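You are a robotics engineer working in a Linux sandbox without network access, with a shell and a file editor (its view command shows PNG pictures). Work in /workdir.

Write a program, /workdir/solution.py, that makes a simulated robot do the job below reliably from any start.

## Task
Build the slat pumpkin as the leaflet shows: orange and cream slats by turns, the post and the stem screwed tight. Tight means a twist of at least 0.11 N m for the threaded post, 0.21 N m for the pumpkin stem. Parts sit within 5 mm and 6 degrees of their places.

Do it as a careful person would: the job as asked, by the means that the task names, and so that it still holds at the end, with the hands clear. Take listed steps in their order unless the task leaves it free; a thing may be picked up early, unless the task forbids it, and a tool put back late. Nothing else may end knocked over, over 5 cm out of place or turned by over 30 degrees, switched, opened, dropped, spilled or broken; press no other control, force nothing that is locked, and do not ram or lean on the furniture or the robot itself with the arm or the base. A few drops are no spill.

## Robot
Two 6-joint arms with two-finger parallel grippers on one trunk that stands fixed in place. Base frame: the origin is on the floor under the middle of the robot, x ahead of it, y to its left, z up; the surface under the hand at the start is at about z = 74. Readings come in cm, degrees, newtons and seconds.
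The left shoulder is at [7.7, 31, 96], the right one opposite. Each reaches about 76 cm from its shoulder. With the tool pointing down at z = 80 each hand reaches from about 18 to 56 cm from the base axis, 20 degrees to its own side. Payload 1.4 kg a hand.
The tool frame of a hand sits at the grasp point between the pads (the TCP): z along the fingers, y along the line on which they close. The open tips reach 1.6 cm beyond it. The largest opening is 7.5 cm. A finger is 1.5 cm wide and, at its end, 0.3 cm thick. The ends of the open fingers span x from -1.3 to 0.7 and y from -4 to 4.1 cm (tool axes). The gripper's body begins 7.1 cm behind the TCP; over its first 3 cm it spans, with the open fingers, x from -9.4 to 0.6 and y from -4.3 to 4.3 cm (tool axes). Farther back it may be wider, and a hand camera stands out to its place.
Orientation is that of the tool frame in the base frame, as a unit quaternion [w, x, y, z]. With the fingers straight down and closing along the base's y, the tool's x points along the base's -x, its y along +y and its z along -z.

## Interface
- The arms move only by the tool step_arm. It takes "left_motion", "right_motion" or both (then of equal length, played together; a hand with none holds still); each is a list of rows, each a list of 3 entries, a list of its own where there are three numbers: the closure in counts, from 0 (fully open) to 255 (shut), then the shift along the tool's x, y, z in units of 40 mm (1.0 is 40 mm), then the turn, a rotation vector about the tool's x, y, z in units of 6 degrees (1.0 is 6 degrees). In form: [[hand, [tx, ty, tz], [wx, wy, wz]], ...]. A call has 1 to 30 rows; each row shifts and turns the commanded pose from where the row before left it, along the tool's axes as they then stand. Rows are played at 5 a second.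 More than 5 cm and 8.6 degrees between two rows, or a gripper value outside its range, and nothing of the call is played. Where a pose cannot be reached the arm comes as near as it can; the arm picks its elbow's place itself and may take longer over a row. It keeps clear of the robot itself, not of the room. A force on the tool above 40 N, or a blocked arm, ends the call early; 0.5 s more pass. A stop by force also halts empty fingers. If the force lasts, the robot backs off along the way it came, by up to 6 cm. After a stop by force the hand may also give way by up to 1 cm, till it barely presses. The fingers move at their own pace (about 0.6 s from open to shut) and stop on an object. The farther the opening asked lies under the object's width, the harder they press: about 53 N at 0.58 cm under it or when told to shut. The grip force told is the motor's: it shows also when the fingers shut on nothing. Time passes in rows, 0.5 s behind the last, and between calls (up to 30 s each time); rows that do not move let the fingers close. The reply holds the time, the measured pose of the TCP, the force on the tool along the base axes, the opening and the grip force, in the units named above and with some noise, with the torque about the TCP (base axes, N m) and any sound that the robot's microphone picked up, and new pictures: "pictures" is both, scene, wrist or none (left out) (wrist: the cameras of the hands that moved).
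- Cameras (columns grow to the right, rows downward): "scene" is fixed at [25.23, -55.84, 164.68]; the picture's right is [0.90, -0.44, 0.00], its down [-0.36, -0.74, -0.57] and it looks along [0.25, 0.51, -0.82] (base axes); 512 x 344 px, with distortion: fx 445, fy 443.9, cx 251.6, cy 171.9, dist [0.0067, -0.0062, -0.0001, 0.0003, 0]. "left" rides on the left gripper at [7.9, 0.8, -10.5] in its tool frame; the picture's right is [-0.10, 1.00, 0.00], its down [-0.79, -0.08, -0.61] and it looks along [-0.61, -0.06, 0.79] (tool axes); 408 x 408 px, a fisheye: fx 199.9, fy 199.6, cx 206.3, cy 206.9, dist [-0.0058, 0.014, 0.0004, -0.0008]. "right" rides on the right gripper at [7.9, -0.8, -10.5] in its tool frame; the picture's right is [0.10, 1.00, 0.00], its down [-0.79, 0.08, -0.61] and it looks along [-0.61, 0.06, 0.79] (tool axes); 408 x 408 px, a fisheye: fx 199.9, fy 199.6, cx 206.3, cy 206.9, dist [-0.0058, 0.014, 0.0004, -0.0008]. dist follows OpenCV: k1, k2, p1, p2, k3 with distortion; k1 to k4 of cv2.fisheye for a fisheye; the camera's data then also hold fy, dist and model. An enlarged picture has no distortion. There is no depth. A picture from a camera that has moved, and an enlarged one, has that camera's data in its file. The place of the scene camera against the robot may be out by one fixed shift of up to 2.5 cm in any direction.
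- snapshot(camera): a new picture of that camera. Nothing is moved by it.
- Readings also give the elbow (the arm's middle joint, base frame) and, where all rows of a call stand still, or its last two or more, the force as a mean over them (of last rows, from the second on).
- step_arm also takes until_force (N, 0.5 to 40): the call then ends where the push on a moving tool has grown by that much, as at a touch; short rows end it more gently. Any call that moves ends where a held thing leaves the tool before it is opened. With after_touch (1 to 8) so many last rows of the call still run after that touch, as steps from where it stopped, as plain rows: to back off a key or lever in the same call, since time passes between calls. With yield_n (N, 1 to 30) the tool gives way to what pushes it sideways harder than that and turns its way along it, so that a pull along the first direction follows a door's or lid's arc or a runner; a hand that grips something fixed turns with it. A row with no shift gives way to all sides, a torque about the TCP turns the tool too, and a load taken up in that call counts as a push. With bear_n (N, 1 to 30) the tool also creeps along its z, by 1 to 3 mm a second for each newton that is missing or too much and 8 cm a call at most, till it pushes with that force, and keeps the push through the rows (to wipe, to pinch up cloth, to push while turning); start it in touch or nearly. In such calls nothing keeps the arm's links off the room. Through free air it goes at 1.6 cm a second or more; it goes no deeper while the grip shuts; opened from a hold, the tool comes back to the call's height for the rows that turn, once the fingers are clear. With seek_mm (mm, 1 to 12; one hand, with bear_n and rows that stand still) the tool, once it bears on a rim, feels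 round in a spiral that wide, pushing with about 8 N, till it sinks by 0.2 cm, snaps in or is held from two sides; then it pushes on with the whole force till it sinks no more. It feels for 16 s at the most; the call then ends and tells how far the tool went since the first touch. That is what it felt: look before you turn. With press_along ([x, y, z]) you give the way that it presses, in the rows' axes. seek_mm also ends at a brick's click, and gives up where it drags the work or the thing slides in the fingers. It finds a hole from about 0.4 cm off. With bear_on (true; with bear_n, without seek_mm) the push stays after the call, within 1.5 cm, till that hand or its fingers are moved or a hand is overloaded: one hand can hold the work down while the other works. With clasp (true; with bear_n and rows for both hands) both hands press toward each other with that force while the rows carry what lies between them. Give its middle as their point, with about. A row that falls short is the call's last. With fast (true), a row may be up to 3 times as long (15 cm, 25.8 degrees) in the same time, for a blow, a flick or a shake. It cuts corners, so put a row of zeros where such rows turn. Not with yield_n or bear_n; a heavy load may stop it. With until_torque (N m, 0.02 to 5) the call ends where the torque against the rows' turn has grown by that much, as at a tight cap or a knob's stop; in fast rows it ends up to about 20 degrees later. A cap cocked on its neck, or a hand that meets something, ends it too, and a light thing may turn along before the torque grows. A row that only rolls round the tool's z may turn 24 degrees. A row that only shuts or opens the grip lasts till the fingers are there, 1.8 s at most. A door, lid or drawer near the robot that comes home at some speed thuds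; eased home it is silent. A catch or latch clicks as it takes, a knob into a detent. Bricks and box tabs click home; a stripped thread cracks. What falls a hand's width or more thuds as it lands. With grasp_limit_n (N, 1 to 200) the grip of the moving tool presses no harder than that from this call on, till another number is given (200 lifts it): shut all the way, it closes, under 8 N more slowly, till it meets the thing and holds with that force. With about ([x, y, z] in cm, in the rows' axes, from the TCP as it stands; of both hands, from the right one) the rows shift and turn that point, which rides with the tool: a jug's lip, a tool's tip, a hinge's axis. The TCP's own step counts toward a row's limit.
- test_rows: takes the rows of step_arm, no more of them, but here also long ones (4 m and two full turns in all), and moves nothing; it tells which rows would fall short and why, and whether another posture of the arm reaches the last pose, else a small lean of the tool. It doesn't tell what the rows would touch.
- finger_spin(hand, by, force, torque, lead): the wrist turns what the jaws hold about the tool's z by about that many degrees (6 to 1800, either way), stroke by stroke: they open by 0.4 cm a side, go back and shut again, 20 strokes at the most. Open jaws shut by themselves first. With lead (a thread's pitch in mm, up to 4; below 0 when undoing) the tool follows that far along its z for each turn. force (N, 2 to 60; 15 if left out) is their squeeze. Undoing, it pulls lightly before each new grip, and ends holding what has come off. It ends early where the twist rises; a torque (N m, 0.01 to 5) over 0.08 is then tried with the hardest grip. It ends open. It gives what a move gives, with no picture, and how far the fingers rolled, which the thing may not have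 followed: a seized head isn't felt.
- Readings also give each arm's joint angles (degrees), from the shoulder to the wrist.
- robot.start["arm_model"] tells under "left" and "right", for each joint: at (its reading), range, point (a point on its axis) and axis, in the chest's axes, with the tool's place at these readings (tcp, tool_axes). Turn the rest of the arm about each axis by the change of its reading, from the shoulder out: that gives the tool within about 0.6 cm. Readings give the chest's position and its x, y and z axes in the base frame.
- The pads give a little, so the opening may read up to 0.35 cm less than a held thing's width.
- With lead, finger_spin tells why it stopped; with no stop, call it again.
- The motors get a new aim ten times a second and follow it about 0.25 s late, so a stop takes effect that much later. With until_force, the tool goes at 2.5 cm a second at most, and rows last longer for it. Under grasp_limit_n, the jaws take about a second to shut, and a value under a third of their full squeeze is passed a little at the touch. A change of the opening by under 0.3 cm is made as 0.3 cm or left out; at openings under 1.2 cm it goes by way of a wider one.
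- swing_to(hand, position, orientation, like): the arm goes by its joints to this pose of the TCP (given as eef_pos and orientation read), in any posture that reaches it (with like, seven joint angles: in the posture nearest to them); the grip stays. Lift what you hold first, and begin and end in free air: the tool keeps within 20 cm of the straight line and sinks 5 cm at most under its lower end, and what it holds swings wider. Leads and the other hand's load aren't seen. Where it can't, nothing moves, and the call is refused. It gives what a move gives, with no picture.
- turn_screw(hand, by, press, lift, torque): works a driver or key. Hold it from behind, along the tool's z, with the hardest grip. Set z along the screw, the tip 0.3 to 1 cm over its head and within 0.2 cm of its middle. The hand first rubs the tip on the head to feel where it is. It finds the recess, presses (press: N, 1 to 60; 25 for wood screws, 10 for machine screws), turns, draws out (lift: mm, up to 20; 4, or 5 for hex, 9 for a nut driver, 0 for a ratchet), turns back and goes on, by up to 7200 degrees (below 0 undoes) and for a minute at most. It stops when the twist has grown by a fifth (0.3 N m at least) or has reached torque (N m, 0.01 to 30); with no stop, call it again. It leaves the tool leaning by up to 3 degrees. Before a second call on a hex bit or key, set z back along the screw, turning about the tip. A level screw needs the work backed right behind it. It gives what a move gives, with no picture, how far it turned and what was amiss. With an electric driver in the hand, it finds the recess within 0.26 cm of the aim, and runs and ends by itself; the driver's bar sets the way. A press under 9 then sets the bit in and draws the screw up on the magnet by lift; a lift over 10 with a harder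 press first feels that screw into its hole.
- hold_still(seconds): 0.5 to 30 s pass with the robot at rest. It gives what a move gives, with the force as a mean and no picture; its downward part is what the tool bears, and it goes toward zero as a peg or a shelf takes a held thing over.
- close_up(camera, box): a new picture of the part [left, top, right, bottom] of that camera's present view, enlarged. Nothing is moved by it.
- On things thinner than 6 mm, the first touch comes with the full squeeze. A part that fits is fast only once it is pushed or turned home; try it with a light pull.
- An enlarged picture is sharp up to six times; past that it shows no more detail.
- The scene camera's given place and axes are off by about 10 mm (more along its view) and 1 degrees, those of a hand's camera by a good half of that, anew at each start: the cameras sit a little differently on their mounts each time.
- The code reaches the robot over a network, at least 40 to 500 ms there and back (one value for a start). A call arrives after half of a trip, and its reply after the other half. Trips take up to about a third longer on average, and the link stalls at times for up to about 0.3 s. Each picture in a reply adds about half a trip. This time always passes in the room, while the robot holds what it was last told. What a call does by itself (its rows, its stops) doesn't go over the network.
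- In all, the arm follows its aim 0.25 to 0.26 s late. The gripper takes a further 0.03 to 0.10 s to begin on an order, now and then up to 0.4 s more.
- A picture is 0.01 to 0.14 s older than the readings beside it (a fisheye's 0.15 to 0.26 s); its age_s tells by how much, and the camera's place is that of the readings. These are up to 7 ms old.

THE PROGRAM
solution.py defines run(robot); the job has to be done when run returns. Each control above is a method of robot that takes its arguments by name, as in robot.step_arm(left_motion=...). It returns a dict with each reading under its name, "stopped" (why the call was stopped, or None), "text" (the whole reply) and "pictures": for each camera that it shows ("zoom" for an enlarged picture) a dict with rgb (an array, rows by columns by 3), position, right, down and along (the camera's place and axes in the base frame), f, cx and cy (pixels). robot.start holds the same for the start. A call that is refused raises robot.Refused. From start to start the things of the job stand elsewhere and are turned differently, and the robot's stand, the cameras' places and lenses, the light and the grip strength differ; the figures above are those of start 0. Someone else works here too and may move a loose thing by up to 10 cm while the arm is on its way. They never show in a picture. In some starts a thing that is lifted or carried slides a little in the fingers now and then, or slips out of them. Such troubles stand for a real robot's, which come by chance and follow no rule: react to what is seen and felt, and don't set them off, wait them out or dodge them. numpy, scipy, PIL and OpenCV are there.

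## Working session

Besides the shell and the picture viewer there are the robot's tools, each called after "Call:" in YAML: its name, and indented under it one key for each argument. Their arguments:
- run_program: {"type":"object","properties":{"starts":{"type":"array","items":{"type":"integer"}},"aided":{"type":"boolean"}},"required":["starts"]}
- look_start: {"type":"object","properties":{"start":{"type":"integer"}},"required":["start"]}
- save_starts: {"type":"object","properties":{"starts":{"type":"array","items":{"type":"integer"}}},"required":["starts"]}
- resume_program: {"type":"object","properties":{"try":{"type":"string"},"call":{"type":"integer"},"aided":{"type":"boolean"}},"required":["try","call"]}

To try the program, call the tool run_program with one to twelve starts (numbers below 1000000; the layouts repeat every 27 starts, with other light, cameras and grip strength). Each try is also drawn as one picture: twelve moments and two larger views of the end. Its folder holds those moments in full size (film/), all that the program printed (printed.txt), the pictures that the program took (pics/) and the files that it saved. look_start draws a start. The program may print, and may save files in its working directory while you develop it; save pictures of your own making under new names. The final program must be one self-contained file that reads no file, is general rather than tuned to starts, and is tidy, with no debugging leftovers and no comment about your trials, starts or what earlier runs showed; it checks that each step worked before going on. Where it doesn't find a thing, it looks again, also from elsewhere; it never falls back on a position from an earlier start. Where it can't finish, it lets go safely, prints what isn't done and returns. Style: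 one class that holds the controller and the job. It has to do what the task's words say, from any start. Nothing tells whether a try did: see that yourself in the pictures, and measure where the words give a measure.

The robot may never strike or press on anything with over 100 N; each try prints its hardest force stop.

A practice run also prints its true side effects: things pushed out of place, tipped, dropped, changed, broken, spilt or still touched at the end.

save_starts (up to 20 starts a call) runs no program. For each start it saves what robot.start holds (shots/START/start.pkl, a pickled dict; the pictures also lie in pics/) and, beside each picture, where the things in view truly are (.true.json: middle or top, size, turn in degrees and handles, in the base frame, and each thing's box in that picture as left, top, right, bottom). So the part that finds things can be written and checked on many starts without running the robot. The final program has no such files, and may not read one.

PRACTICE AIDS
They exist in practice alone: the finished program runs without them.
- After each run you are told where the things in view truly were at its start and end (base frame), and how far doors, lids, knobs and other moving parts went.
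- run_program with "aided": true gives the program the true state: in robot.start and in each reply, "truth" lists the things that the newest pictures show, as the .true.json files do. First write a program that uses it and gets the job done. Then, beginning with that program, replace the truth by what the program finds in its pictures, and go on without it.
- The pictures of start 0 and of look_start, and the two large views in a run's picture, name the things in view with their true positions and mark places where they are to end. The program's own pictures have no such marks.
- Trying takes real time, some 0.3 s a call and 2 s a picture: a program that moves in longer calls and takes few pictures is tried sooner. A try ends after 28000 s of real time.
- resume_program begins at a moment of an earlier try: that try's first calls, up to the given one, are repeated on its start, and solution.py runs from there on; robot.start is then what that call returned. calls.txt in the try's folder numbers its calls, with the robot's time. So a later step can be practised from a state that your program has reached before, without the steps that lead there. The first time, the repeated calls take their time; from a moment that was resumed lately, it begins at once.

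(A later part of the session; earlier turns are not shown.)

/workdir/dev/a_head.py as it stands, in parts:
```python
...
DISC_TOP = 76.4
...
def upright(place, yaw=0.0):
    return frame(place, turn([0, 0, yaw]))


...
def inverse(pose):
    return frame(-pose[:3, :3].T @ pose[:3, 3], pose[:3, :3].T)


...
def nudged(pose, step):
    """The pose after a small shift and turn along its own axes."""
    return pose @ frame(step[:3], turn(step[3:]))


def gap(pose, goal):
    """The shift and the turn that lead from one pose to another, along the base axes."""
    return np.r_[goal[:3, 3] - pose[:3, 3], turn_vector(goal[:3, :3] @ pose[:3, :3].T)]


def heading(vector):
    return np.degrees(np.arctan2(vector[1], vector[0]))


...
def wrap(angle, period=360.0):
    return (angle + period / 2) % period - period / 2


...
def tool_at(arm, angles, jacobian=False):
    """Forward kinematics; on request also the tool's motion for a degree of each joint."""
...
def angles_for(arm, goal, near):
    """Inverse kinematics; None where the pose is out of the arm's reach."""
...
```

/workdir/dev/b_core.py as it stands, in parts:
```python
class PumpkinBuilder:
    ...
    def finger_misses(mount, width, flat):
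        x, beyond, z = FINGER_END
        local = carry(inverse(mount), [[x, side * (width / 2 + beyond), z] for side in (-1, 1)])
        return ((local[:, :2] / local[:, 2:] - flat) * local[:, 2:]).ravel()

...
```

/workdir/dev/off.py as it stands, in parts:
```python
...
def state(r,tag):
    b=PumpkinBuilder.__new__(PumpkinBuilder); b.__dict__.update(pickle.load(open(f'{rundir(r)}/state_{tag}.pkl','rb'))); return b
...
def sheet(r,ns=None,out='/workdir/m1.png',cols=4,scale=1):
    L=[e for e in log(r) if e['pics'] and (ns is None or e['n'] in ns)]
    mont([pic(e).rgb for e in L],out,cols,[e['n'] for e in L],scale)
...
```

```bash
cd /workdir; cat dev/b_core.py; cat dev/z_dev.py; cat dev/e4.py; cat dev/mk.sh; cat dev/off.py
```

```text
class PumpkinBuilder:
    """The controller of both arms, and the job."""

    def __init__(self, robot):
        self.robot = robot
        self.reading = robot.start
        self.left, self.right = self.make_arm('left', 1), self.make_arm('right', -1)
        self.disc = None        # the disc's pose, at the middle of its top
        self.disc_stays = []    # x, y and yaw of each place where the disc has been seen at rest
        self.sightings = []

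    # ---- The arms ----

    def make_arm(self, name, side):
        start = self.robot.start
        model, chest = start['arm_model'][name], np.array(start['chest position'], float)
        axes = np.array(model['axis'], float)[JOINTS]
        rest_pose = frame(chest + model['tcp'], Rotation.from_matrix(np.array(model['tool_axes']).T).as_matrix())
        lens = make_view(start['pictures'][name])
        mount = frame(np.array(CAMERA_PLACE) * [1, side, 1], rest_pose[:3, :3].T @ lens.pose[:3, :3])
        arm = SimpleNamespace(
            name=name, side=side, rest=np.array(model['at'], float)[JOINTS], rest_pose=rest_pose,
            axes=axes / np.linalg.norm(axes, axis=1, keepdims=True), points=chest + np.array(model['point'])[JOINTS],
            limits=np.array(model['range'], float)[JOINTS].T, lens=lens, drawn_mount=mount, mount=mount,
            offsets=np.zeros(6), errors=np.zeros(12), finger_sights=[], way=np.zeros(6), closure=0)
        arm.motors = arm.rest.copy()
        arm.aim = arm.rest.copy()
        return arm

    def call(self, control, **arguments):
        reply = getattr(self.robot, control)(**arguments)
        if 'left_eef_pos' in reply:
            self.reading = reply
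            for arm in (self.left, self.right):
                arm.motors = self.read_motors(arm)
        return reply

    def read_motors(self, arm):
        """The motor angles, refined by the finer reading of the tool's pose."""
        angles = np.array(self.reading[arm.name + '_joint angles'], float)[JOINTS]
        w, x, y, z = self.reading[arm.name + '_orientation']
        read = frame(self.reading[arm.name + '_eef_pos'], Rotation.from_quat([x, y, z, w]).as_matrix())
        pose, jacobian = tool_at(arm, angles, True)
        weights = np.array([1, 1, 1, 0.2, 0.2, 0.2]) / 0.015
        system = np.vstack([jacobian * weights[:, None], np.eye(6) / 0.04])
        return angles + np.linalg.lstsq(system, np.r_[gap(pose, read) * weights, np.zeros(6)], rcond=None)[0]

    def width(self, arm):
        return self.reading[arm.name + '_width']

    def bent(self, arm):
        """The links' angles but for the joints' constant offsets."""
        return arm.motors + droop(arm, arm.motors) - SLACK * arm.way

    def hand(self, arm):
        """Where the tool truly is."""
        return tool_at(arm, self.bent(arm) + arm.offsets)

    def motors_for(self, arm, pose, margin=1.5):
        """The motor angles that truly bring the tool to this pose, or None."""
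        swing = heading(pose[:3, 3] - arm.points[0])
        roll = wrap(heading(pose[:3, :3] @ [-1, 0, 1]) - swing)
        links = angles_for(arm, pose, [-arm.side * swing, 25, 85, 55, 90, arm.side * roll])
        if links is None:
            return None
        motors = links - droop(arm, links) - arm.offsets
        inside = (motors > arm.limits[0] + margin).all() and (motors < arm.limits[1] - margin).all()
        return motors if inside and motors[2] > 18 else None

    def within_reach(self, arm, pose, pivot=None, margin=3.0):
        """The pose itself or, leaning away from the shoulder about the pivot, the nearest one in reach."""
        pivot = pose[:3, 3] if pivot is None else pivot
        axis = np.cross(outward(heading(pose[:3, 3] - arm.points[0])), UP)
        for lean in range(0, 61):
            leaning = turned(pose, axis * lean, pivot)
            if self.motors_for(arm, leaning, margin) is not None:
                return leaning
        raise Trouble(f'the {arm.name} arm does not reach {np.round(pose[:3, 3], 1)}')

    def play(self, arm, aims, rest=0, **options):
        """Sends the arm's aim through these motor angles, a row for each."""
        poses = [tool_at(arm, aim) for aim in [arm.aim] + list(aims)]
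        rows = []
        for here, there in zip(poses, poses[1:]):
            step = inverse(here) @ there
            rows.append([arm.closure, (step[:3, 3] / 4).tolist(), (turn_vector(step) / 6).tolist()])
        rows += [[arm.closure, [0, 0, 0], [0, 0, 0]]] * rest
        for first in range(0, len(rows), 30):
            before = arm.motors
            reply = self.call('step_arm', **{arm.name + '_motion': rows[first:first + 30]}, **options)
            if reply['stopped'] or 'out of reach' in reply['text'] or 'bear_n' in options:
                moved = np.abs(arm.motors - before) > 0.15
                arm.way = np.where(moved, np.sign(arm.motors - before), arm.way)
                arm.aim = arm.motors.copy()
                return reply
        if len(aims):
            arm.aim = np.array(aims[-1])
        return reply

    def follow(self, arm, goals, pace=2.5, rest=1, **options):
        """Leads the motors through these angles, aiming ahead of each by its friction."""
        aims, here, last_aim = [], arm.motors, arm.aim
        for goal in goals:
            change = gap(tool_at(arm, here), tool_at(arm, goal))
            count = int(np.ceil(max(length(change[:3]) / pace, length(change[3:]) / 6.0,
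                                    np.abs(goal - here).max() / 7.0, 1e-3)))
            moving = np.abs(goal - here) > 0.04
            arm.way = np.where(moving, np.sign(goal - here), arm.way)
            for k in range(1, count + 1):
                aim = here + (goal - here) * k / count + arm.way * FRICTION
                change = gap(tool_at(arm, last_aim), tool_at(arm, aim))
                parts = int(np.ceil(max(length(change[:3]) / 4.5, length(change[3:]) / 8.0, 1e-3)))
                aims += [last_aim + (aim - last_aim) * n / parts for n in range(1, parts + 1)]
                last_aim = aim
            here = goal
        return self.play(arm, aims, rest, **options)

    def need_motors(self, arm, pose):
        motors = self.motors_for(arm, pose)
        if motors is None:
            raise Trouble(f'the {arm.name} arm does not reach {np.round(pose[:3, 3], 1)}')
        return motors

    def swing(self, arm, *poses, **options):
        """Goes through these poses by the joints."""
        return self.follow(arm, [self.need_motors(arm, pose) for pose in poses], **options)

    def glide(self, arm, *poses, pace=1.5, start=None, **options):
        """Goes through these poses on straight lines."""
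        here, path = self.hand(arm) if start is None else start, []
        for pose in poses:
            change = gap(here, pose)
            count = int(np.ceil(max(length(change[:3]) / pace, length(change[3:]) / 5.5, 1e-3)))
            for k in range(1, count + 1):
                part = change * k / count
                path.append(frame(here[:3, 3] + part[:3], turn(part[3:]) @ here[:3, :3]))
            here = pose
        return self.swing(arm, *path, pace=1.2 * pace, **options)

    def settle(self, arm, pose, point=(0, 0, 0), tolerance=0.08, tries=8):
        """Creeps the joints till this point of the tool is where the pose puts it. Gives what is left."""
        goal = self.need_motors(arm, pose)
        for attempt in range(tries + 1):
            hand = self.hand(arm)
            miss = carry(pose, point) - carry(hand, point)
            left = max(length(miss * [1, 1, 0.5]), length(gap(hand, pose)[3:]) / 8)
            if left < tolerance or attempt == tries:
                return left
            wanted = goal + SLACK * arm.way - arm.motors
            wanted[np.abs(wanted) < 0.05 + SLACK * (np.sign(wanted) != arm.way)] = 0
            way = np.where(wanted == 0, arm.way, np.sign(wanted))
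            onward = arm.aim + 0.8 * wanted + 0.04 * np.sign(wanted)
            back = arm.motors + wanted + 0.6 * way * FRICTION
            arm.way, aim = way, np.where(way == arm.way, onward, back)
            self.play(arm, [np.clip(aim, arm.motors - 3, arm.motors + 3)], rest=1)

    def set_fingers(self, arm, width, force=200):
        """Opens to this width, or shuts (0) with this force."""
        arm.closure = int(round(np.clip(255 * (1 - width / 7.5), 0, 255)))
        self.play(arm, [], rest=1, grasp_limit_n=force)
        self.play(arm, [], rest=2)
        return self.width(arm)

    # ---- The cameras and their calibration ----

    def camera(self, arm):
        return self.hand(arm) @ arm.mount

    def snapshot(self, arm):
        return make_view(self.call('snapshot', camera=arm.name)['pictures'][arm.name], self.camera(arm))

    def close_up(self, arm, points, border=10):
        """An enlarged picture, from this hand, of the part that shows these points."""
        arm.lens.pose = self.camera(arm)
        pixels = project(arm.lens, points)
        size = np.array(arm.lens.rgb.shape[1::-1])
        low = np.clip(pixels.min(0) - border, 0, size - 40)
        high = np.clip(pixels.max(0) + border, low + 40, size)
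        reply = self.call('close_up', camera=arm.name, box=[int(v) for v in (*low, *high)])
        return make_view(reply['pictures']['zoom'], self.camera(arm))

    def sight_fingers(self, arm):
        """Notes where the open fingers' ends show in the hand's camera."""
        view = make_view(self.call('close_up', camera=arm.name, box=[136, 160, 276, 300])['pictures']['zoom'])
        ends = finger_ends(view)
        if ends is None:
            return False
        flat = (ends - view.centre) / view.focal
        sight = self.width(arm), flat
        if np.abs(self.finger_misses(arm.drawn_mount, *sight)).max() > 1.8:
            return False
        arm.finger_sights.append(sight)
        return True

    @staticmethod
    def finger_misses(mount, width, flat):
        x, beyond, z = FINGER_END
        local = carry(inverse(mount), [[x, side * (width / 2 + beyond), z] for side in (-1, 1)])
        return ((local[:, :2] / local[:, 2:] - flat) * local[:, 2:]).ravel()

    def sight_disc(self, arm, doubt=2.5, slots=range(10)):
        """Measures the disc's pose by its slots, as this hand's camera sees it. None if it is not there."""
        middle = self.disc[:3, 3]
        view = self.close_up(arm, circle(middle, 5.5 + doubt), 4)
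        score, pose = find_slots(view, middle, doubt + 1.0)
        if score < 0.2:
            return None
        edges = slot_edges(slots)
        image = cv2.GaussianBlur(view.rgb.mean(-1), (0, 0), 0.7)
        pose, share, information = fit_outline(view, image, lambda _: edges, pose, [3, 3, 3, 8, 8, 8],
                                               (0.45, 0.3, 0.2, 0.12, 0.12))
        if share < 0.6:
            return None
        doubts = 0.4 * np.sqrt(np.diag(np.linalg.inv(information + 1e-3 * np.eye(6))))
        self.sightings.append(SimpleNamespace(
            arm=arm, angles=self.bent(arm), seen=inverse(view.pose) @ pose, stay=len(self.disc_stays) - 1,
            noise=np.hypot(doubts, [0.05, 0.05, 0.08, 0.13, 0.13, 0.08])))
        return pose

    def disc_moved(self, pose):
        """Begins a new stay of the disc, at about this pose."""
        self.disc = pose
        self.disc_stays.append(np.r_[pose[:2, 3], heading(pose[:3, 0])])

    def calibrate(self):
        """Fits joint offsets, camera mounts and the disc's places to all that has been sighted."""
        arms = (self.left, self.right)
        usual = np.tile([1.0, 1.5, 1.5, 2.5, 1.5, 2.5, 0.5, 0.5, 0.7, 0.7, 0.7, 0.7], 2)
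        stays = np.array(self.disc_stays).reshape(-1, 3)
        for index, stay in enumerate(stays):
            for sighting in [s for s in self.sightings if s.stay == index][-1:]:
                seen = tool_at(sighting.arm, sighting.angles + sighting.arm.offsets) @ sighting.arm.mount @ sighting.seen
                stay[2] += wrap(heading(seen[:3, 0]) - stay[2], 36)

        def misses(values):
            parts = [values[:24] / usual, (values[24:] - stays.ravel()) / 30]
            for arm, errors in zip(arms, values[:24].reshape(2, 12)):
                mount = nudged(arm.drawn_mount, errors[6:])
                parts += [self.finger_misses(mount, *sight) / 0.015 for sight in arm.finger_sights]
                for sighting in self.sightings:
                    if sighting.arm is arm:
                        x, y, yaw = values[24 + 3 * sighting.stay:][:3]
                        seen = tool_at(arm, sighting.angles + errors[:6]) @ mount @ sighting.seen
                        parts.append(np.r_[seen[:3, 3] - [x, y, DISC_TOP], np.degrees(seen[:2, 2]),
                                           wrap(heading(seen[:3, 0]) - yaw, 36)] / sighting.noise)
            return np.concatenate(parts)

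        values = np.r_[self.left.errors, self.right.errors, stays.ravel()]
        weights = np.ones(len(misses(values)))
        for _ in range(2):
            values = least_squares(lambda v: misses(v) * weights, values, method='lm', max_nfev=6 * len(values)).x
            weights = (1 + (misses(values) / 3) ** 2) ** -0.5
        for arm, errors in zip(arms, values[:24].reshape(2, 12)):
            arm.errors, arm.offsets, arm.mount = errors, errors[:6], nudged(arm.drawn_mount, errors[6:])
        self.disc_stays = list(values[24:].reshape(-1, 3))
        if self.disc_stays:
            x, y, yaw = self.disc_stays[-1]
            self.disc = upright([x, y, DISC_TOP], yaw)
        return misses(values)

    # ---- Places for the hands ----

    def park_pose(self, arm):
        return tool_pose([27, 33 * arm.side, 99], 0, 15)

    def viewing_pose(self, arm, place, yaw, pitch, height, dip=22.0):
        """A pose at this height from which the camera sees the place clear of the fingers."""
        pose = tool_pose([0, 0, height], yaw, pitch)
        eye = carry(pose, CAMERA_PLACE)
        slope = np.tan(np.radians(pitch + 37.6 - dip))
        spot = eye + (eye[2] - place[2]) * slope * outward(yaw)
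        return shifted(pose, (place - spot) * [1, 1, 0])

    def facing(self, arm, place):
        return heading(place - arm.points[0])


import sys, pickle, os, traceback, time
np.set_printoptions(precision=2, suppress=True, linewidth=170)
class Dev(PumpkinBuilder):
    def __init__(self, robot, state=None):
        self.log=[]; self.truth={}; self.out=open('out.txt','w',buffering=1); self.ncall=0
        if state:
            self.__dict__.update(pickle.load(open(state,'rb'))); self.robot=robot
        else: super().__init__(robot)
        self.note_truth(robot.start)
    def say(self,*a): print('[%d %.0f]'%(self.ncall,self.reading['time']),*a,file=self.out)
    def note_truth(self,r):
        if r.get('truth'):
            self.things=r['truth']
            for t in r['truth']: self.truth[t['name']]=t
    def call(self, control, **kw):
        r=super().call(control,**kw); self.ncall+=1; self.note_truth(r)
        e={k:v for k,v in r.items() if k!='pictures'}
        pics={c:dict(p,rgb=cv2.imencode('.png',p['rgb'])[1].tobytes()) for c,p in (r.get('pictures') or {}).items()}
        self.log.append(dict(n=self.ncall,control=control,kw=kw,reply=e,pics=pics,disc=self.disc,
            arms={a.name:dict(motors=a.motors.copy(),aim=a.aim.copy(),way=a.way.copy(),hand=self.hand(a),camera=self.camera(a),mount=a.mount) for a in (self.left,self.right)}))
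        for l in r['text'].split('\n'):
            k=l.split(':')[0]
            if not (k=='time' or k.startswith(('left_','right_','chest')) or 'joints allow' in l or 'cx and cy of its own' in l or l.startswith('truth') or not l.strip()): self.say('   >',l[:300])
        return r
    def show(self,arm,tag=''):
        H=self.hand(arm); r=self.reading; n=arm.name
        self.say(tag,n,'p',H[:3,3],'q-aim',arm.motors-arm.aim,'F',r[n+'_force'],'M',r[n+'_moment'],'w',r[n+'_width'],r[n+'_finger_force'])
    def tell(self,*names,cam='scene'):
        self.call('snapshot',camera=cam)
        for t in self.things:
            if any(n in t['name'] for n in names): self.say('   T',t['name'],t['centre'],t['yaw'],t['tilt'],t['foot_top_z'],{k:v for k,v in t.items() if k not in('name','centre','yaw','tilt','foot_top_z','size','box')})
    def checkpoint(self,tag):
        d={k:v for k,v in self.__dict__.items() if k not in('robot','log','out')}
        d['reading']={k:v for k,v in self.reading.items() if k!='pictures'}
        pickle.dump(d,open(f'state_{tag}.pkl','wb')); self.say('CHECKPOINT',tag,'call',self.ncall)
    def finish(self): pickle.dump(self.log,open('log.pkl','wb'))
def devrun(robot,f,state=None):
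    d=Dev(robot,state)
    try: f(d)
    except Exception: d.say(traceback.format_exc()); print('EXC',traceback.format_exc()[-300:])
    finally: d.finish()
def prepare(d):
    t=d.truth['slotted disc']; c=np.array(t['centre']); c[2]=DISC_TOP
    for arm in (d.left,d.right):
        d.swing(arm,d.park_pose(arm),tool_pose([27,25*arm.side,88],-30*arm.side,0),rest=2); d.say('fingers',d.sight_fingers(arm)); d.swing(arm,d.park_pose(arm))
    d.calibrate(); d.disc_moved(upright(c+[1,1,0],0))
    arm=d.left if c[1]>0 else d.right
    yaw=d.facing(arm,c)
    for pitch,z in ((25,97),(25,90)):
        d.swing(arm,d.within_reach(arm,d.viewing_pose(arm,c,yaw,pitch,z)),rest=2); d.say(d.sight_disc(arm,3.5) is not None); d.calibrate(); d.say(d.disc[:3,3],arm.errors)
    d.set_fingers(arm,3.0)
    pitch=30
    g=tool_pose([0,0,0],yaw,pitch); g=shifted(g,d.disc[:3,3]+[0,0,0.2]+0.25*outward(yaw)-carry(g,[0.68,0,1.58]))
    d.glide(arm,shifted(g,[0,0,5]),shifted(g,[0,0,2])); d.say('settle',d.settle(arm,shifted(g,[0,0,2])))
    d.close_up(arm,circle(d.disc[:3,3],3))
    d.glide(arm,g,pace=0.5); d.show(arm); d.say('settle',d.settle(arm,g,tolerance=0.12)); d.show(arm)
    d.set_fingers(arm,0); d.show(arm); d.close_up(arm,circle(d.disc[:3,3],3))
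    held=inverse(d.hand(arm))@d.disc
    dy=wrap(18-heading(d.disc[:3,0]),36)
    goal=upright(WORK_SPOT,heading(d.disc[:3,0])+dy)
    d.glide(arm,shifted(d.hand(arm),[-6,0,0]),goal@inverse(held),pace=1.0); d.show(arm); d.say('settle',d.settle(arm,goal@inverse(held),tolerance=0.2))
    d.set_fingers(arm,3.0); d.glide(arm,shifted(d.hand(arm),[0,0,10])); d.set_fingers(arm,7.5); d.tell('disc')
    d.disc_moved(goal)
    for a in (arm,d.left if arm is d.right else d.right):
        f=d.facing(a,WORK_SPOT)
        for dyaw,pitch,z in ((0,30,88),(-50,10,90),(-100,12,93),(-45,20,97),(10,5,87),(60,15,89),(100,12,92)):
            d.swing(a,d.within_reach(a,d.viewing_pose(a,WORK_SPOT,f+dyaw*a.side,pitch,z)),rest=2); d.say(d.sight_disc(a,3.0) is not None)
        d.swing(a,d.park_pose(a))
    t0=time.time(); m=d.calibrate(); d.say('cal',time.time()-t0,np.std(m),np.abs(m).max(),d.disc[:3,3],heading(d.disc[:3,0]),'\n',d.left.errors,'\n',d.right.errors); d.tell('disc')
    d.checkpoint('cal')
def job(d):
    prepare(d)
    arm=d.left; S=sorted([t for t in d.things if 'slat' in t['name'] and t['centre'][1]>0],key=lambda t:t['centre'][1]); y=d.truth['threaded post']['centre'][1]-2.7
    g=tool_pose([49.5,y,86.0],0,12)
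    d.set_fingers(arm,2.4)
    d.swing(arm,shifted(g,[-3,0,7])); d.glide(arm,shifted(g,[0,0,5])); d.say('settle',d.settle(arm,shifted(g,[0,0,5]))); d.close_up(arm,[[46,y-3,76],[54,y+3,89],[46,y+3,76]])
    d.glide(arm,g,pace=1); d.say('settle',d.settle(arm,g)); d.set_fingers(arm,0); d.show(arm)
    d.glide(arm,shifted(g,[0,0,3]),pace=0.6); d.show(arm); d.glide(arm,shifted(g,[-10,0,5])); 
    d.swing(arm,tool_pose([36,8,92],0,12),rest=2); H=d.hand(arm); d.tell('orange')
    box=H[:3,3]+np.array([[-4,0,3],[6,0,3],[-4,0,-12.5],[6,0,-12.5]])
    d.close_up(arm,box,15)
    o=d.right
    d.swing(o,tool_pose([33,-8,90],80,35),rest=2); d.close_up(o,box,8); d.close_up(o,H[:3,3]+np.array([[-3,0,-9],[3,0,-9],[-3,0,-12.5],[3,0,-12.5]]),4)
    d.swing(o,d.viewing_pose(o,H[:3,3]-[0,0,10],50,35,87),rest=2); d.close_up(o,H[:3,3]+np.array([[-3,0,-9],[3,0,-9],[-3,0,-12.5],[3,0,-12.5]]),4)
    d.swing(o,d.park_pose(o)); d.checkpoint('slat')
def run(robot): devrun(robot,job)
#!/bin/bash
cd /workdir/dev; cat [a-y]_*.py z_dev.py "$@" > ../solution.py; cat [a-y]_*.py > sol.py; python3 -m py_compile ../solution.py
import sys,glob,pickle
from sol import *
from PIL import Image
np.set_printoptions(precision=2, suppress=True, linewidth=170)
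def rundir(r): return glob.glob(f'/workdir/runs/{r}*')[0]
def state(r,tag):
    b=PumpkinBuilder.__new__(PumpkinBuilder); b.__dict__.update(pickle.load(open(f'{rundir(r)}/state_{tag}.pkl','rb'))); return b
def log(r): return pickle.load(open(f'{rundir(r)}/log.pkl','rb'))
def pic(e):
    c,p=list(e['pics'].items())[0]; p=dict(p,rgb=cv2.imdecode(np.frombuffer(p['rgb'],np.uint8),1)); cam=e['kw'].get('camera',c)
    return make_view(p,e['arms'][cam]['camera'] if cam!='scene' else None)
def mont(ims,out='/workdir/m1.png',cols=4,labels=None,scale=1):
    sys.path.insert(0,'/workdir'); from mont import mont as m
    m([np.clip(i,0,255).astype(np.uint8) for i in ims],out,cols,scale,[str(l) for l in labels] if labels is not None else None)
def sheet(r,ns=None,out='/workdir/m1.png',cols=4,scale=1):
    L=[e for e in log(r) if e['pics'] and (ns is None or e['n'] in ns)]
    mont([pic(e).rgb for e in L],out,cols,[e['n'] for e in L],scale)
def draw(im,view,pts,col=(0,255,0),k=1):
    for u in project(view,pts): cv2.circle(im,(int(round((u[0]+.5)*k-.5)),int(round((u[1]+.5)*k-.5))),0 if k==1 else 1,col,-1)
    return im
```

```bash
cd /workdir/dev; cat ../runs/007_start26/out.txt | head -70; cat > t7.py <<'E'
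from off import *
b=state('007','cal')
for s in b.sightings:
    raw=tool_at(s.arm,s.angles)@s.arm.drawn_mount@s.seen
    cal=tool_at(s.arm,s.angles+s.arm.offsets)@s.arm.mount@s.seen
    print(s.arm.name,s.stay,s.angles,'raw',raw[:3,3],np.degrees(raw[:2,2]),round(wrap(heading(raw[:3,0]),36),1),'cal',cal[:3,3],np.degrees(cal[:2,2]),round(wrap(heading(cal[:3,0]),36),1))
print(b.disc_stays)
E
python3 t7.py; ls ../runs/007_start26; cat ../shots/26/pics/*scene*.true.json | head -c 1500
```

```text
[2 3] fingers True
[5 9] fingers True
[8 14] True
[8 14] [46.19  2.8  76.4 ] [-0.   -0.01 -0.05 -1.11 -0.04  0.07 -0.39 -0.82 -0.    0.19 -0.18 -0.19]
[10 16] True
[10 16] [46.26  2.68 76.4 ] [-0.    0.18 -0.22 -1.19 -0.12 -0.26 -0.38 -0.8  -0.    0.26 -0.22 -0.2 ]
[21 30] settle 0.14116102266942185
[23 32]  left p [46.23  2.79 78.35] q-aim [ 0.05 -1.15  0.11  0.1  -0.58  0.18] F [0.7, -0.3, 1.3] M [0.0, 0.09, 0.02] w 3.04 0.1
[25 34] settle 0.07080510038527389
[25 34]  left p [46.26  2.7  78.23] q-aim [ 0.13 -1.19  0.78 -0.46 -0.5  -0.33] F [-2.9, 3.2, 0.6] M [-0.04, -0.01, -0.04] w 3.04 0.0
[27 36]  left p [46.37  2.7  78.22] q-aim [ 0.04 -0.89  0.18  0.05 -0.58 -0.43] F [-3.6, 2.2, 2.1] M [-0.08, -0.08, -0.03] w 0.67 52.9
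[29 40]    > left hand out of reach, approached as far as the arm can: row 17 (row 17: the arm would meet the robot's body; short by 0.6 cm and 1.0 degrees)
[29 40]  left p [31.27  0.46 78.29] q-aim [0. 0. 0. 0. 0. 0.] F [2.6, 0.8, -1.1] M [-0.16, -0.05, -0.02] w 0.67 52.9
[30 41]    > left hand out of reach, approached as far as the arm can: row 1 (row 1: the arm would meet the robot's body; short by 1.3 cm and 2.0 degrees)
[31 42]    > left hand out of reach, approached as far as the arm can: row 1 (row 1: the arm would meet the robot's body; short by 1.1 cm and 1.0 degrees)
[32 42]    > left hand out of reach, approached as far as the arm can: row 1 (row 1: the arm would meet the robot's body; short by 0.8 cm and 1.0 degrees)
[33 43]    > left hand out of reach, approached as far as the arm can: row 1 (row 1: the arm would meet the robot's body; short by 1.0 cm and 1.0 degrees)
[34 44]    > left hand out of reach, approached as far as the arm can: row 1 (row 1: the arm would meet the robot's body; short by 1.0 cm and 1.0 degrees)
[35 45]    > left hand out of reach, approached as far as the arm can: row 1 (row 1: the arm would meet the robot's body; short by 1.0 cm and 1.0 degrees)
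[36 46]    > left hand out of reach, approached as far as the arm can: row 1 (row 1: the arm would meet the robot's body; short by 1.0 cm and 1.0 degrees)
[37 46]    > left hand out of reach, approached as far as the arm can: row 1 (row 1: the arm would meet the robot's body; short by 1.0 cm and 1.0 degrees)
[37 46] settle 1.1587562623081942
[43 53]    > taken
[43 53]    T slotted disc [30.8, 0.8, 75.8] -125.0 0 [74.0, 77.6] {}
[45 55] True
[47 58] True
[49 61] True
[51 64] True
[53 68] True
[55 71] True
[57 73] True
[60 81] False
[62 84] True
[64 87] True
[66 91] False
[68 94] True
[70 97] True
[72 100] True
[73 104] cal 0.32798290252685547 0.9776422389585693 3.75898080619705 [33.24  2.1  76.4 ] 22.14216651932331 
 [-3.76  0.84 -1.07 -0.38  0.28  0.37 -0.44 -0.91  0.02 -0.19  0.03 -0.18] 
 [ 1.43  0.52 -1.8  -6.61 -2.05 -2.06 -0.34 -0.25  1.7  -0.8   0.21  0.6 ]
[74 104]    > taken
[74 104]    T slotted disc [30.8, 0.8, 75.8] -125.0 0 [74.0, 77.6] {}
[74 104] CHECKPOINT cal call 74
[79 112] settle 0.06393377889316208
[89 122] settle 0.3084511175224649
[91 124]  left p [49.21 22.43 86.08] q-aim [ 0.34  1.    0.55  0.57 -0.43 -0.03] F [-0.5, -0.1, -1.7] M [-0.07, -0.04, 0.05] w 0.0 41.0
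[92 126]  left p [49.09 22.32 88.7 ] q-aim [-0.05  1.6  -0.17  1.01  0.57 -0.41] F [0.3, 0.5, -0.8] M [0.01, -0.05, -0.07] w 0.0 41.2
[95 130]    > taken
[95 130]    T orange pumpkin slat [50.5, 38.7, 81.7] 0.0 0 [74.7, 88.8] {}
[95 130]    T orange pumpkin slat [50.5, -16.4, 81.7] 0.0 0 [74.7, 88.8] {}
[95 130]    T orange pumpkin slat [50.5, 30.5, 81.7] 0.0 0 [74.7, 88.8] {}
[95 130]    T orange pumpkin slat [50.5, 22.3, 81.7] -1.0 0 [74.7, 88.8] {}
[95 130]    T orange pumpkin slat [50.5, -24.6, 81.7] 0.0 0 [74.7, 88.8] {}
[100 136]    > right hand out of reach, approached as far as the arm can: row 3 (row 3: the arm would meet the other arm; short by 0.5 cm and 1.0 degrees)
[102 139] CHECKPOINT slat call 102
left 0 [ 35.61   7.37 100.07  47.43  90.65   1.66] raw [46.15  3.45 76.85] [ 0.61 -0.82] 7.2 cal [48.11  5.66 76.32] [ 0.02 -0.29] 11.5
left 0 [35.42 22.44 96.98 36.47 90.36  0.96] raw [46.23  3.29 76.97] [ 0.64 -0.7 ] 7.2 cal [48.08  5.55 76.28] [ 0.05 -0.18] 11.5
left 1 [ 53.02   1.06 128.86  22.42  90.48   1.96] raw [31.25  0.89 77.01] [ 0.51 -0.7 ] -18.0 cal [33.17  2.07 76.44] [0.11 0.  ] -13.7
left 1 [ 52.71  23.55  93.02  59.07  81.85 -48.25] raw [31.07  0.17 77.11] [ 0.57 -0.11] 17.9 cal [33.22  2.05 76.44] [0.17 0.35] -13.8
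left 1 [  47.96   25.65   83.02   76.5    77.76 -104.05] raw [30.47  0.15 77.16] [0.47 0.22] 17.8 cal [33.26  2.07 76.41] [0.08 0.38] -14.0
left 1 [ 39.17   6.18  99.25  66.03  72.9  -55.66] raw [30.96  0.46 76.97] [ 0.55 -0.26] 18.0 cal [33.23  2.29 76.36] [0.19 0.06] -13.8
left 1 [51.52 35.76 81.34 59.51 90.38 10.54] raw [31.63  0.73 77.17] [ 0.45 -0.11] 17.9 cal [33.28  2.1  76.43] [-0.21  0.41] -13.8
left 1 [ 54.51  24.48  94.11  56.77 102.96  62.64] raw [31.24  1.41 77.18] [ 0.8  -0.46] 17.9 cal [33.23  2.12 76.44] [-0.01  0.08] -13.9
left 1 [ 54.14  28.9   80.38  75.61 101.18 102.76] raw [30.86  1.56 77.21] [ 0.86 -0.19] 17.7 cal [33.27  2.09 76.44] [-0.02  0.14] -14.0
right 1 [ 50.96  26.46  89.03  58.43  82.41 -50.17] raw [31.2  -5.16 77.22] [3.4  7.92] -17.9 cal [33.19  2.04 76.41] [0.2  0.03] -13.9
right 1 [  48.26   29.1    78.1    75.53   78.13 -103.75] raw [32.08 -4.68 77.29] [3.17 7.14] -17.5 cal [33.27  2.16 76.45] [-0.01 -0.11] -13.9
right 1 [49.14 35.04 83.4  56.68 90.83  7.76] raw [30.15 -3.71 77.67] [4.07 7.82] -17.7 cal [33.22  2.13 76.39] [-0.03 -0.14] -13.8
right 1 [ 52.93  21.55  98.98  52.15 103.04  60.95] raw [29.98 -3.32 76.63] [4.2  7.69] -17.8 cal [33.22  2.03 76.31] [0.04 0.31] -13.8
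right 1 [ 54.03  25.41  85.73  71.53 101.6  103.36] raw [30.67 -2.8  77.19] [3.76 7.1 ] -17.3 cal [33.28  2.16 76.47] [-0.1   0.02] -13.8
[array([48.09,  5.6 , 11.47]), array([33.24,  2.1 , 22.14])]
calls.txt
film
film.png
log.pkl
out.txt
pics
printed.txt
solution.py
state_cal.pkl
state_slat.pkl
{"time_s": 0.0, "things": [{"name": "slotted disc", "centre": [45.8, 3.0, 75.8], "size": [14.8, 14.8, 3.6], "yaw": -136.0, "tilt": 0, "foot_top_z": [74.0, 77.6], "box": [221, 163, 285, 227]}, {"name": "orange pumpkin slat", "centre": [50.5, 38.7, 81.7], "size": [8.2, 0.6, 14.1], "yaw": 0.0, "tilt": 0, "foot_top_z": [74.7, 88.8], "box": [81, 124, 107, 168]}, {"name": "cream pumpkin slat", "centre": [50.5, 34.6, 81.7], "size": [8.2, 0.6, 14.1], "yaw": 0.0, "tilt": 0, "foot_top_z": [74.7, 88.8], "box": [100, 126, 125, 170]}, {"name": "orange pumpkin slat", "centre": [50.5, -16.4, 81.7], "size": [8.2, 0.6, 14.1], "yaw": 0.0, "tilt": 0, "foot_top_z": [74.7, 88.8], "box": [336, 162, 352, 205]}, {"name": "cream pumpkin slat", "centre": [50.5, 26.4, 81.7], "size": [8.2, 0.6, 14.1], "yaw": 0.0, "tilt": 0, "foot_top_z": [74.7, 88.8], "box": [139, 132, 160, 176]}, {"name": "orange pumpkin slat", "centre": [50.5, 30.5, 81.7], "size": [8.2, 0.6, 14.1], "yaw": 0.0, "tilt": 0, "foot_top_z": [74.7, 88.8], "box": [120, 129, 143, 174]}, {"name": "cream pumpkin slat", "centre": [50.5, -12.3, 81.7], "size": [8.2, 0.6, 14.1], "yaw": 0.0, "tilt": 0, "foot_top_z": [74.7, 88.8], "box": [318, 160, 333, 202]}, {"name": "orange pumpkin slat", "centre": [50.5, 22.3, 81.7], "size": [8.2, 0.6, 14.1], "yaw": 0.0, "tilt": 0, "foot_top_z": [74.7, 88.8], "box": [158, 135, 177, 178]}, {"name": "cream pumpkin slat", "centre": [50.5, -28.7, 81.7], "size": [8.2, 0.6, 14.1], "yaw": 0.0, "tilt": 0, "foot_top_z": [7
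```

```bash
cd /workdir/dev; cat > t8.py <<'E'
from off import *
b=state('007','cal')
true=[(45.8,3.0,-136),(30.8,0.8,-125)]
for arm in (b.left,b.right):
    S=[s for s in b.sightings if s.arm is arm]
    usual=np.array([1.0, 1.5, 1.5, 2.5, 1.5, 2.5, 0.5, 0.5, 0.7, 0.7, 0.7, 0.7])*3
    def f(v):
        mount=nudged(arm.drawn_mount,v[6:12]); P=[v[:12]/usual,v[12:]/0.4]
        P+=[b.finger_misses(mount,*s)/0.015 for s in arm.finger_sights]
        for s in S:
            x,y,yaw=true[s.stay]
            seen=tool_at(arm,s.angles+v[:6])@mount@s.seen
            P.append(np.r_[seen[:3,3]-[x,y,DISC_TOP],np.degrees(seen[:2,2]),wrap(heading(seen[:3,0])-yaw-v[12+s.stay],36)]/s.noise)
        return np.concatenate(P)
    r=least_squares(f,np.zeros(14)); print(arm.name,r.x,r.cost*2)
    print(r.fun[14:18]); print(r.fun[18:].reshape(-1,6)*np.array([s.noise for s in S]))
    print(arm.points,arm.axes)
E
python3 t8.py
```

```text
left [ 0.28 -0.46  0.67 -0.75  0.29  0.82 -0.51 -0.92  0.03 -0.22  0.27 -0.2   0.06 -0.26] 99.0238421138749
[-0.85 -0.03  0.5   0.29]
[[-0.    0.17 -0.21  0.07 -0.21  0.01]
 [-0.06  0.02 -0.1   0.1  -0.12 -0.  ]
 [-0.1   0.01 -0.14  0.22  0.06  0.18]
 [-0.01 -0.07  0.08  0.16  0.33  0.01]
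 [ 0.02 -0.12  0.07  0.14  0.36 -0.12]
 [-0.05  0.07 -0.18  0.27  0.03  0.11]
 [ 0.08 -0.11  0.19 -0.28  0.29  0.01]
 [ 0.04 -0.01  0.1  -0.04 -0.   -0.01]
 [ 0.1  -0.05  0.13  0.01  0.01 -0.17]]
[[  5.99  30.    91.9 ]
 [  7.73  30.99  95.99]
 [ 10.1   32.33 122.25]
 [ 32.02  44.78 122.99]
 [ 35.44  46.73 115.58]
 [ 31.98  44.8  112.06]] [[ 0.    0.   -1.  ]
 [-0.49  0.87  0.  ]
 [-0.49  0.87  0.  ]
 [-0.49  0.87  0.  ]
 [ 0.87  0.49 -0.  ]
 [ 0.01 -0.01  1.  ]]
right [ 3.04 -4.7   5.89 -9.09 -1.72  0.74 -0.1  -0.22  1.63 -0.68 -0.84  0.65  0.    1.13] 157.50853851236158
[ 1.24  1.18 -0.1  -0.47]
[[-0.13 -0.19 -0.03  0.2  -0.01 -0.08]
 [ 0.09  0.18  0.07  0.13 -0.17  0.02]
 [-0.1   0.25  0.31 -0.15  0.21  0.01]
 [-0.01 -0.19 -0.27  0.29  0.15  0.02]
 [ 0.24 -0.01 -0.    0.17  0.03  0.11]]
[[  5.99 -30.    91.9 ]
 [  7.6  -31.18  95.99]
 [  9.37 -32.48 122.3 ]
 [ 29.64 -47.42 120.86]
 [ 32.82 -49.76 113.46]
 [ 29.62 -47.44 109.93]] [[ 0.    0.    1.  ]
 [ 0.59  0.81  0.  ]
 [ 0.59  0.81  0.  ]
 [ 0.59  0.81  0.  ]
 [-0.81  0.59  0.  ]
 [-0.   -0.01 -1.  ]]
```

```bash
cd /workdir/dev; cat > t9.py <<'E'
from off import *
b=state('007','cal')
true=[(45.8,3.0,-136),(30.8,0.8,-125)]
for s in b.sightings:
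    arm=s.arm
    raw=tool_at(arm,s.angles)
    seen=raw@arm.mount@s.seen
    x,y,yaw=true[s.stay]
    yaw=heading(seen[:3,0])-wrap(heading(seen[:3,0])-yaw,36)
    H=upright([x,y,DISC_TOP],yaw)@inverse(s.seen)@inverse(arm.mount)
    print(arm.name,s.angles,'read',raw[:3,3],'err',gap(raw,H), 'dq',angles_for(arm,H,s.angles)-s.angles)
E
python3 t9.py; cat t4.py | head -60
```

```text
left [ 35.61   7.37 100.07  47.43  90.65   1.66] read [35.93  8.63 96.94] err [-0.1  -0.23  0.17 -0.57 -0.55  0.73] dq [ 0.41 -0.59  0.48 -0.66  0.37  1.1 ]
left [35.42 22.44 96.98 36.47 90.36  0.96] read [40.37  5.58 89.86] err [-0.06 -0.15  0.13 -0.46 -0.59  0.75] dq [ 0.27 -0.59  0.71 -0.86  0.4   0.94]
left [ 53.02   1.06 128.86  22.42  90.48   1.96] read [25.47  4.11 87.95] err [-0.08 -0.1   0.11 -0.45 -0.53  0.89] dq [ 0.46 -0.54  0.49 -0.61  0.77  1.11]
left [ 52.71  23.55  93.02  59.07  81.85 -48.25] read [28.55  1.84 90.13] err [-0.16 -0.08 -0.1   0.05 -0.73  0.99] dq [ 0.51 -0.41  0.83 -1.02  0.73  1.46]
left [  47.96   25.65   83.02   76.5    77.76 -104.05] read [31.52  2.65 93.09] err [-0.16 -0.02 -0.07  0.18 -0.69  1.07] dq [ 0.48 -0.59  1.01 -1.08  0.5   1.63]
left [ 39.17   6.18  99.25  66.03  72.9  -55.66] read [29.3   9.18 97.05] err [-0.17 -0.14  0.11 -0.09 -0.72  0.9 ] dq [ 0.62 -0.83  0.71 -0.92  0.62  1.51]
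left [51.52 35.76 81.34 59.51 90.38 10.54] read [29.77 -1.03 87.36] err [-0.12 -0.1  -0.2   0.1  -0.39  0.98] dq [ 0.28 -0.08  0.56 -0.63  0.45  1.24]
left [ 54.51  24.48  94.11  56.77 102.96  62.64] read [27.58 -0.42 89.01] err [-0.08 -0.15 -0.11 -0.34 -0.6   1.01] dq [ 0.35 -0.27  0.64 -0.67  0.4   1.36]
left [ 54.14  28.9   80.38  75.61 101.18 102.76] read [27.9  -1.98 92.14] err [-0.09 -0.11 -0.14 -0.23 -0.64  1.13] dq [ 0.36 -0.4   0.91 -0.76  0.26  1.54]
right [ 50.96  26.46  89.03  58.43  82.41 -50.17] read [30.97 -1.03 90.01] err [-1.2   2.76  0.61  7.37 -4.18  0.73] dq [  3.38  -4.9    6.11 -10.    -0.65   2.83]
right [  48.26   29.1    78.1    75.53   78.13 -103.75] read [33.12 -0.74 92.97] err [-1.21  2.57  0.62  7.39 -4.15  0.37] dq [  3.08  -5.8    7.62 -10.76  -1.52   2.82]
right [49.14 35.04 83.4  56.68 90.83  7.76] read [31.41 -0.07 86.9 ] err [-1.09  2.46  0.34  6.89 -3.94  0.61] dq [ 2.79 -4.89  6.77 -9.7  -0.99  2.35]
right [ 52.93  21.55  98.98  52.15 103.04  60.95] read [28.21 -0.6  88.73] err [-1.44  2.7   0.9   7.18 -3.37  0.65] dq [ 3.64 -4.22  4.43 -7.31 -0.8   3.27]
right [ 54.03  25.41  85.73  71.53 101.6  103.36] read [27.76  1.43 92.02] err [-1.62  2.68  0.63  7.24 -2.8   0.31] dq [ 3.53 -4.23  5.07 -7.79 -1.71  3.3 ]
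from vis import *
from scipy.optimize import least_squares
exec(open('t3.py').read().split('for run in')[0])
def tips(cam,n):
    g=cv2.GaussianBlur(cam.rgb.astype(np.float32).mean(-1),(0,0),0.8)
    g=cv2.resize(g[:200],None,fx=4,fy=4,interpolation=cv2.INTER_CUBIC)
    th=cv2.threshold(g.astype(np.uint8),0,255,cv2.THRESH_OTSU)[0]
    k,lab,st,_=cv2.connectedComponentsWithStats((g<th).astype(np.uint8))
    out=[]
    for i in np.argsort(-st[1:,4])[:n]+1:
        v,u=np.nonzero(lab==i); m=v<v.min()+12
        out.append([(u[m].mean()+.5)/4-.5,(v.min()+.5)/4-.5])
    return np.array(sorted(out))
D=[]
for run in ['24','6']:
  out,c,yaw,am=pickle.load(open('005_start'+run+'.pkl','rb')); L=pickle.load(open(f'../runs/006_start{run}/log.pkl','rb'))
  for h in ['left','right']:
    K=Kin(am[h]); O=[o for o in out if o['h']==h and o['inl']>0.6]
    for o in O:
        o['tau']=torq(K,o['q']); o['F']=K.fk(o['q'])
        k=np.round((logr(o['R'])[2]-yaw)/36); o['R']=o['R']@rv([0,0,-36*k])
        o['pc']=o['cam'][1].T@(o['p']-o['cam'][0]); o['Rc']=o['cam'][1].T@o['R']
        p,R=np.array(o['rd'][h+'_eef_pos']),qm(o['rd'][h+'_orientation'])
        o['m']=(R.T@(o['cam'][0]-p),R.T@o['cam'][1]); o['fe']=np.r_[p-o['F'][0],logr(R@o['F'][1].T)]
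        o['dir']=np.sign(o['q']-o['prev']) if o['prev'] is not None else 0*o['q']
    m0=(np.mean([o['m'][0] for o in O],0),Rot.from_matrix([o['m'][1] for o in O]).mean().as_matrix())
    print('mount',m0[0],np.round(m0[1].T,4).tolist(),np.std([o['m'][0] for o in O],0),'fk err',np.mean([o['fe'] for o in O],0),np.std([o['fe'] for o in O],0))
    F=[]
    for i,(n,kw,r,cmd) in enumerate(L):
        if n=='close_up' and kw['camera']==h and kw['box']==[136,160,276,300]:
            cam=Cam(r['pictures']['zoom']); w=L[i-1][2][h+'_width']; uv=tips(cam,2 if w>0.5 else 1)
            F.append((w,(uv-cam.c)/cam.f))
    D.append((K,O,c,yaw,m0,F))
def res(x,g,K,O,c,yaw,m0,F):
    e=[]
    for o in O:
        dq=x[:6]+x[12:18]*o['dir']+g[4:10]*o['tau']+g[10:16]*np.tanh(o['tau']/0.1)
        p,R=K.fk(o['q']+dq); t=p+R@(o['m'][0]+x[6:9]); C=R@rv(x[9:12])@o['m'][1]
        p2,R2=K.fk(o['q']); 
        P=t+C@o['pc']*(1+g[3]/100)+o['fe'][:3]; Dd=rv(o['fe'][3:])@C@o['Rc']
        P=t+o['fe'][:3]+rv(o['fe'][3:])@C@o['pc']*(1+g[3]/100)+np.cross(np.radians(o['fe'][3:]),t-p)
        e.append(np.r_[P-[c[0]+x[18],c[1]+x[19],76.4+g[16]],0.4*logr(Dd@rv([0,0,-yaw-x[20]]))])
    f=[]
    for w,uv in F:
        T=np.array([[g[0],s*(w/2+g[1]),g[2]] for s in ((-1,1) if len(uv)==2 else (0,))])
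        X=(T-m0[0]-x[6:9])@(rv(x[9:12])@m0[1]); f+=list(((X[:,:2]/X[:,2:]-uv)*14).ravel())
    return np.array(e),np.array(f)
sig=np.r_[[3]*6,[.5]*3,[1]*3,[.3]*6,0.04,0.04,0.3]; gs=np.r_[1,1,0.02,1,[1]*6,[.5]*6,0.2]; g0=np.zeros(17);g0[2]=1.6
def tot(X):
    g=X[:17]; r=[(g-g0)/gs]
    for i,d in enumerate(D):
        x=X[17+21*i:38+21*i]; e,f=res(x,g,*d); r+=[e.ravel()/0.05,f/0.015,x/sig]
    return np.concatenate(r)
r=least_squares(tot,np.r_[g0,np.zeros(84)],max_nfev=10);r=least_squares(tot,r.x,loss='soft_l1',f_scale=2,max_nfev=10); X=r.x; g=X[:17]
print('tip',g[:3],'sc',g[3],'comp',g[4:10],'gs',g[10:16],'z',g[16])
for i,d in enumerate(D):
    x=X[17+21*i:38+21*i]; e,f=res(x,g,*d); print(e.std(0)*[1,1,1,2.5,2.5,2.5],f,'\n off',x[:6],'cam',x[6:12],'dir',x[12:18])
for o in D[2][1][:26:2]: print(o['m'][0],o['q'])
```

```bash
cd /workdir/dev; python3 -c "
from off import *
sheet('007',[2,5,45,47,60,62,64,66,68,70,72,80],cols=4)
"
```

```text
(no output)
```

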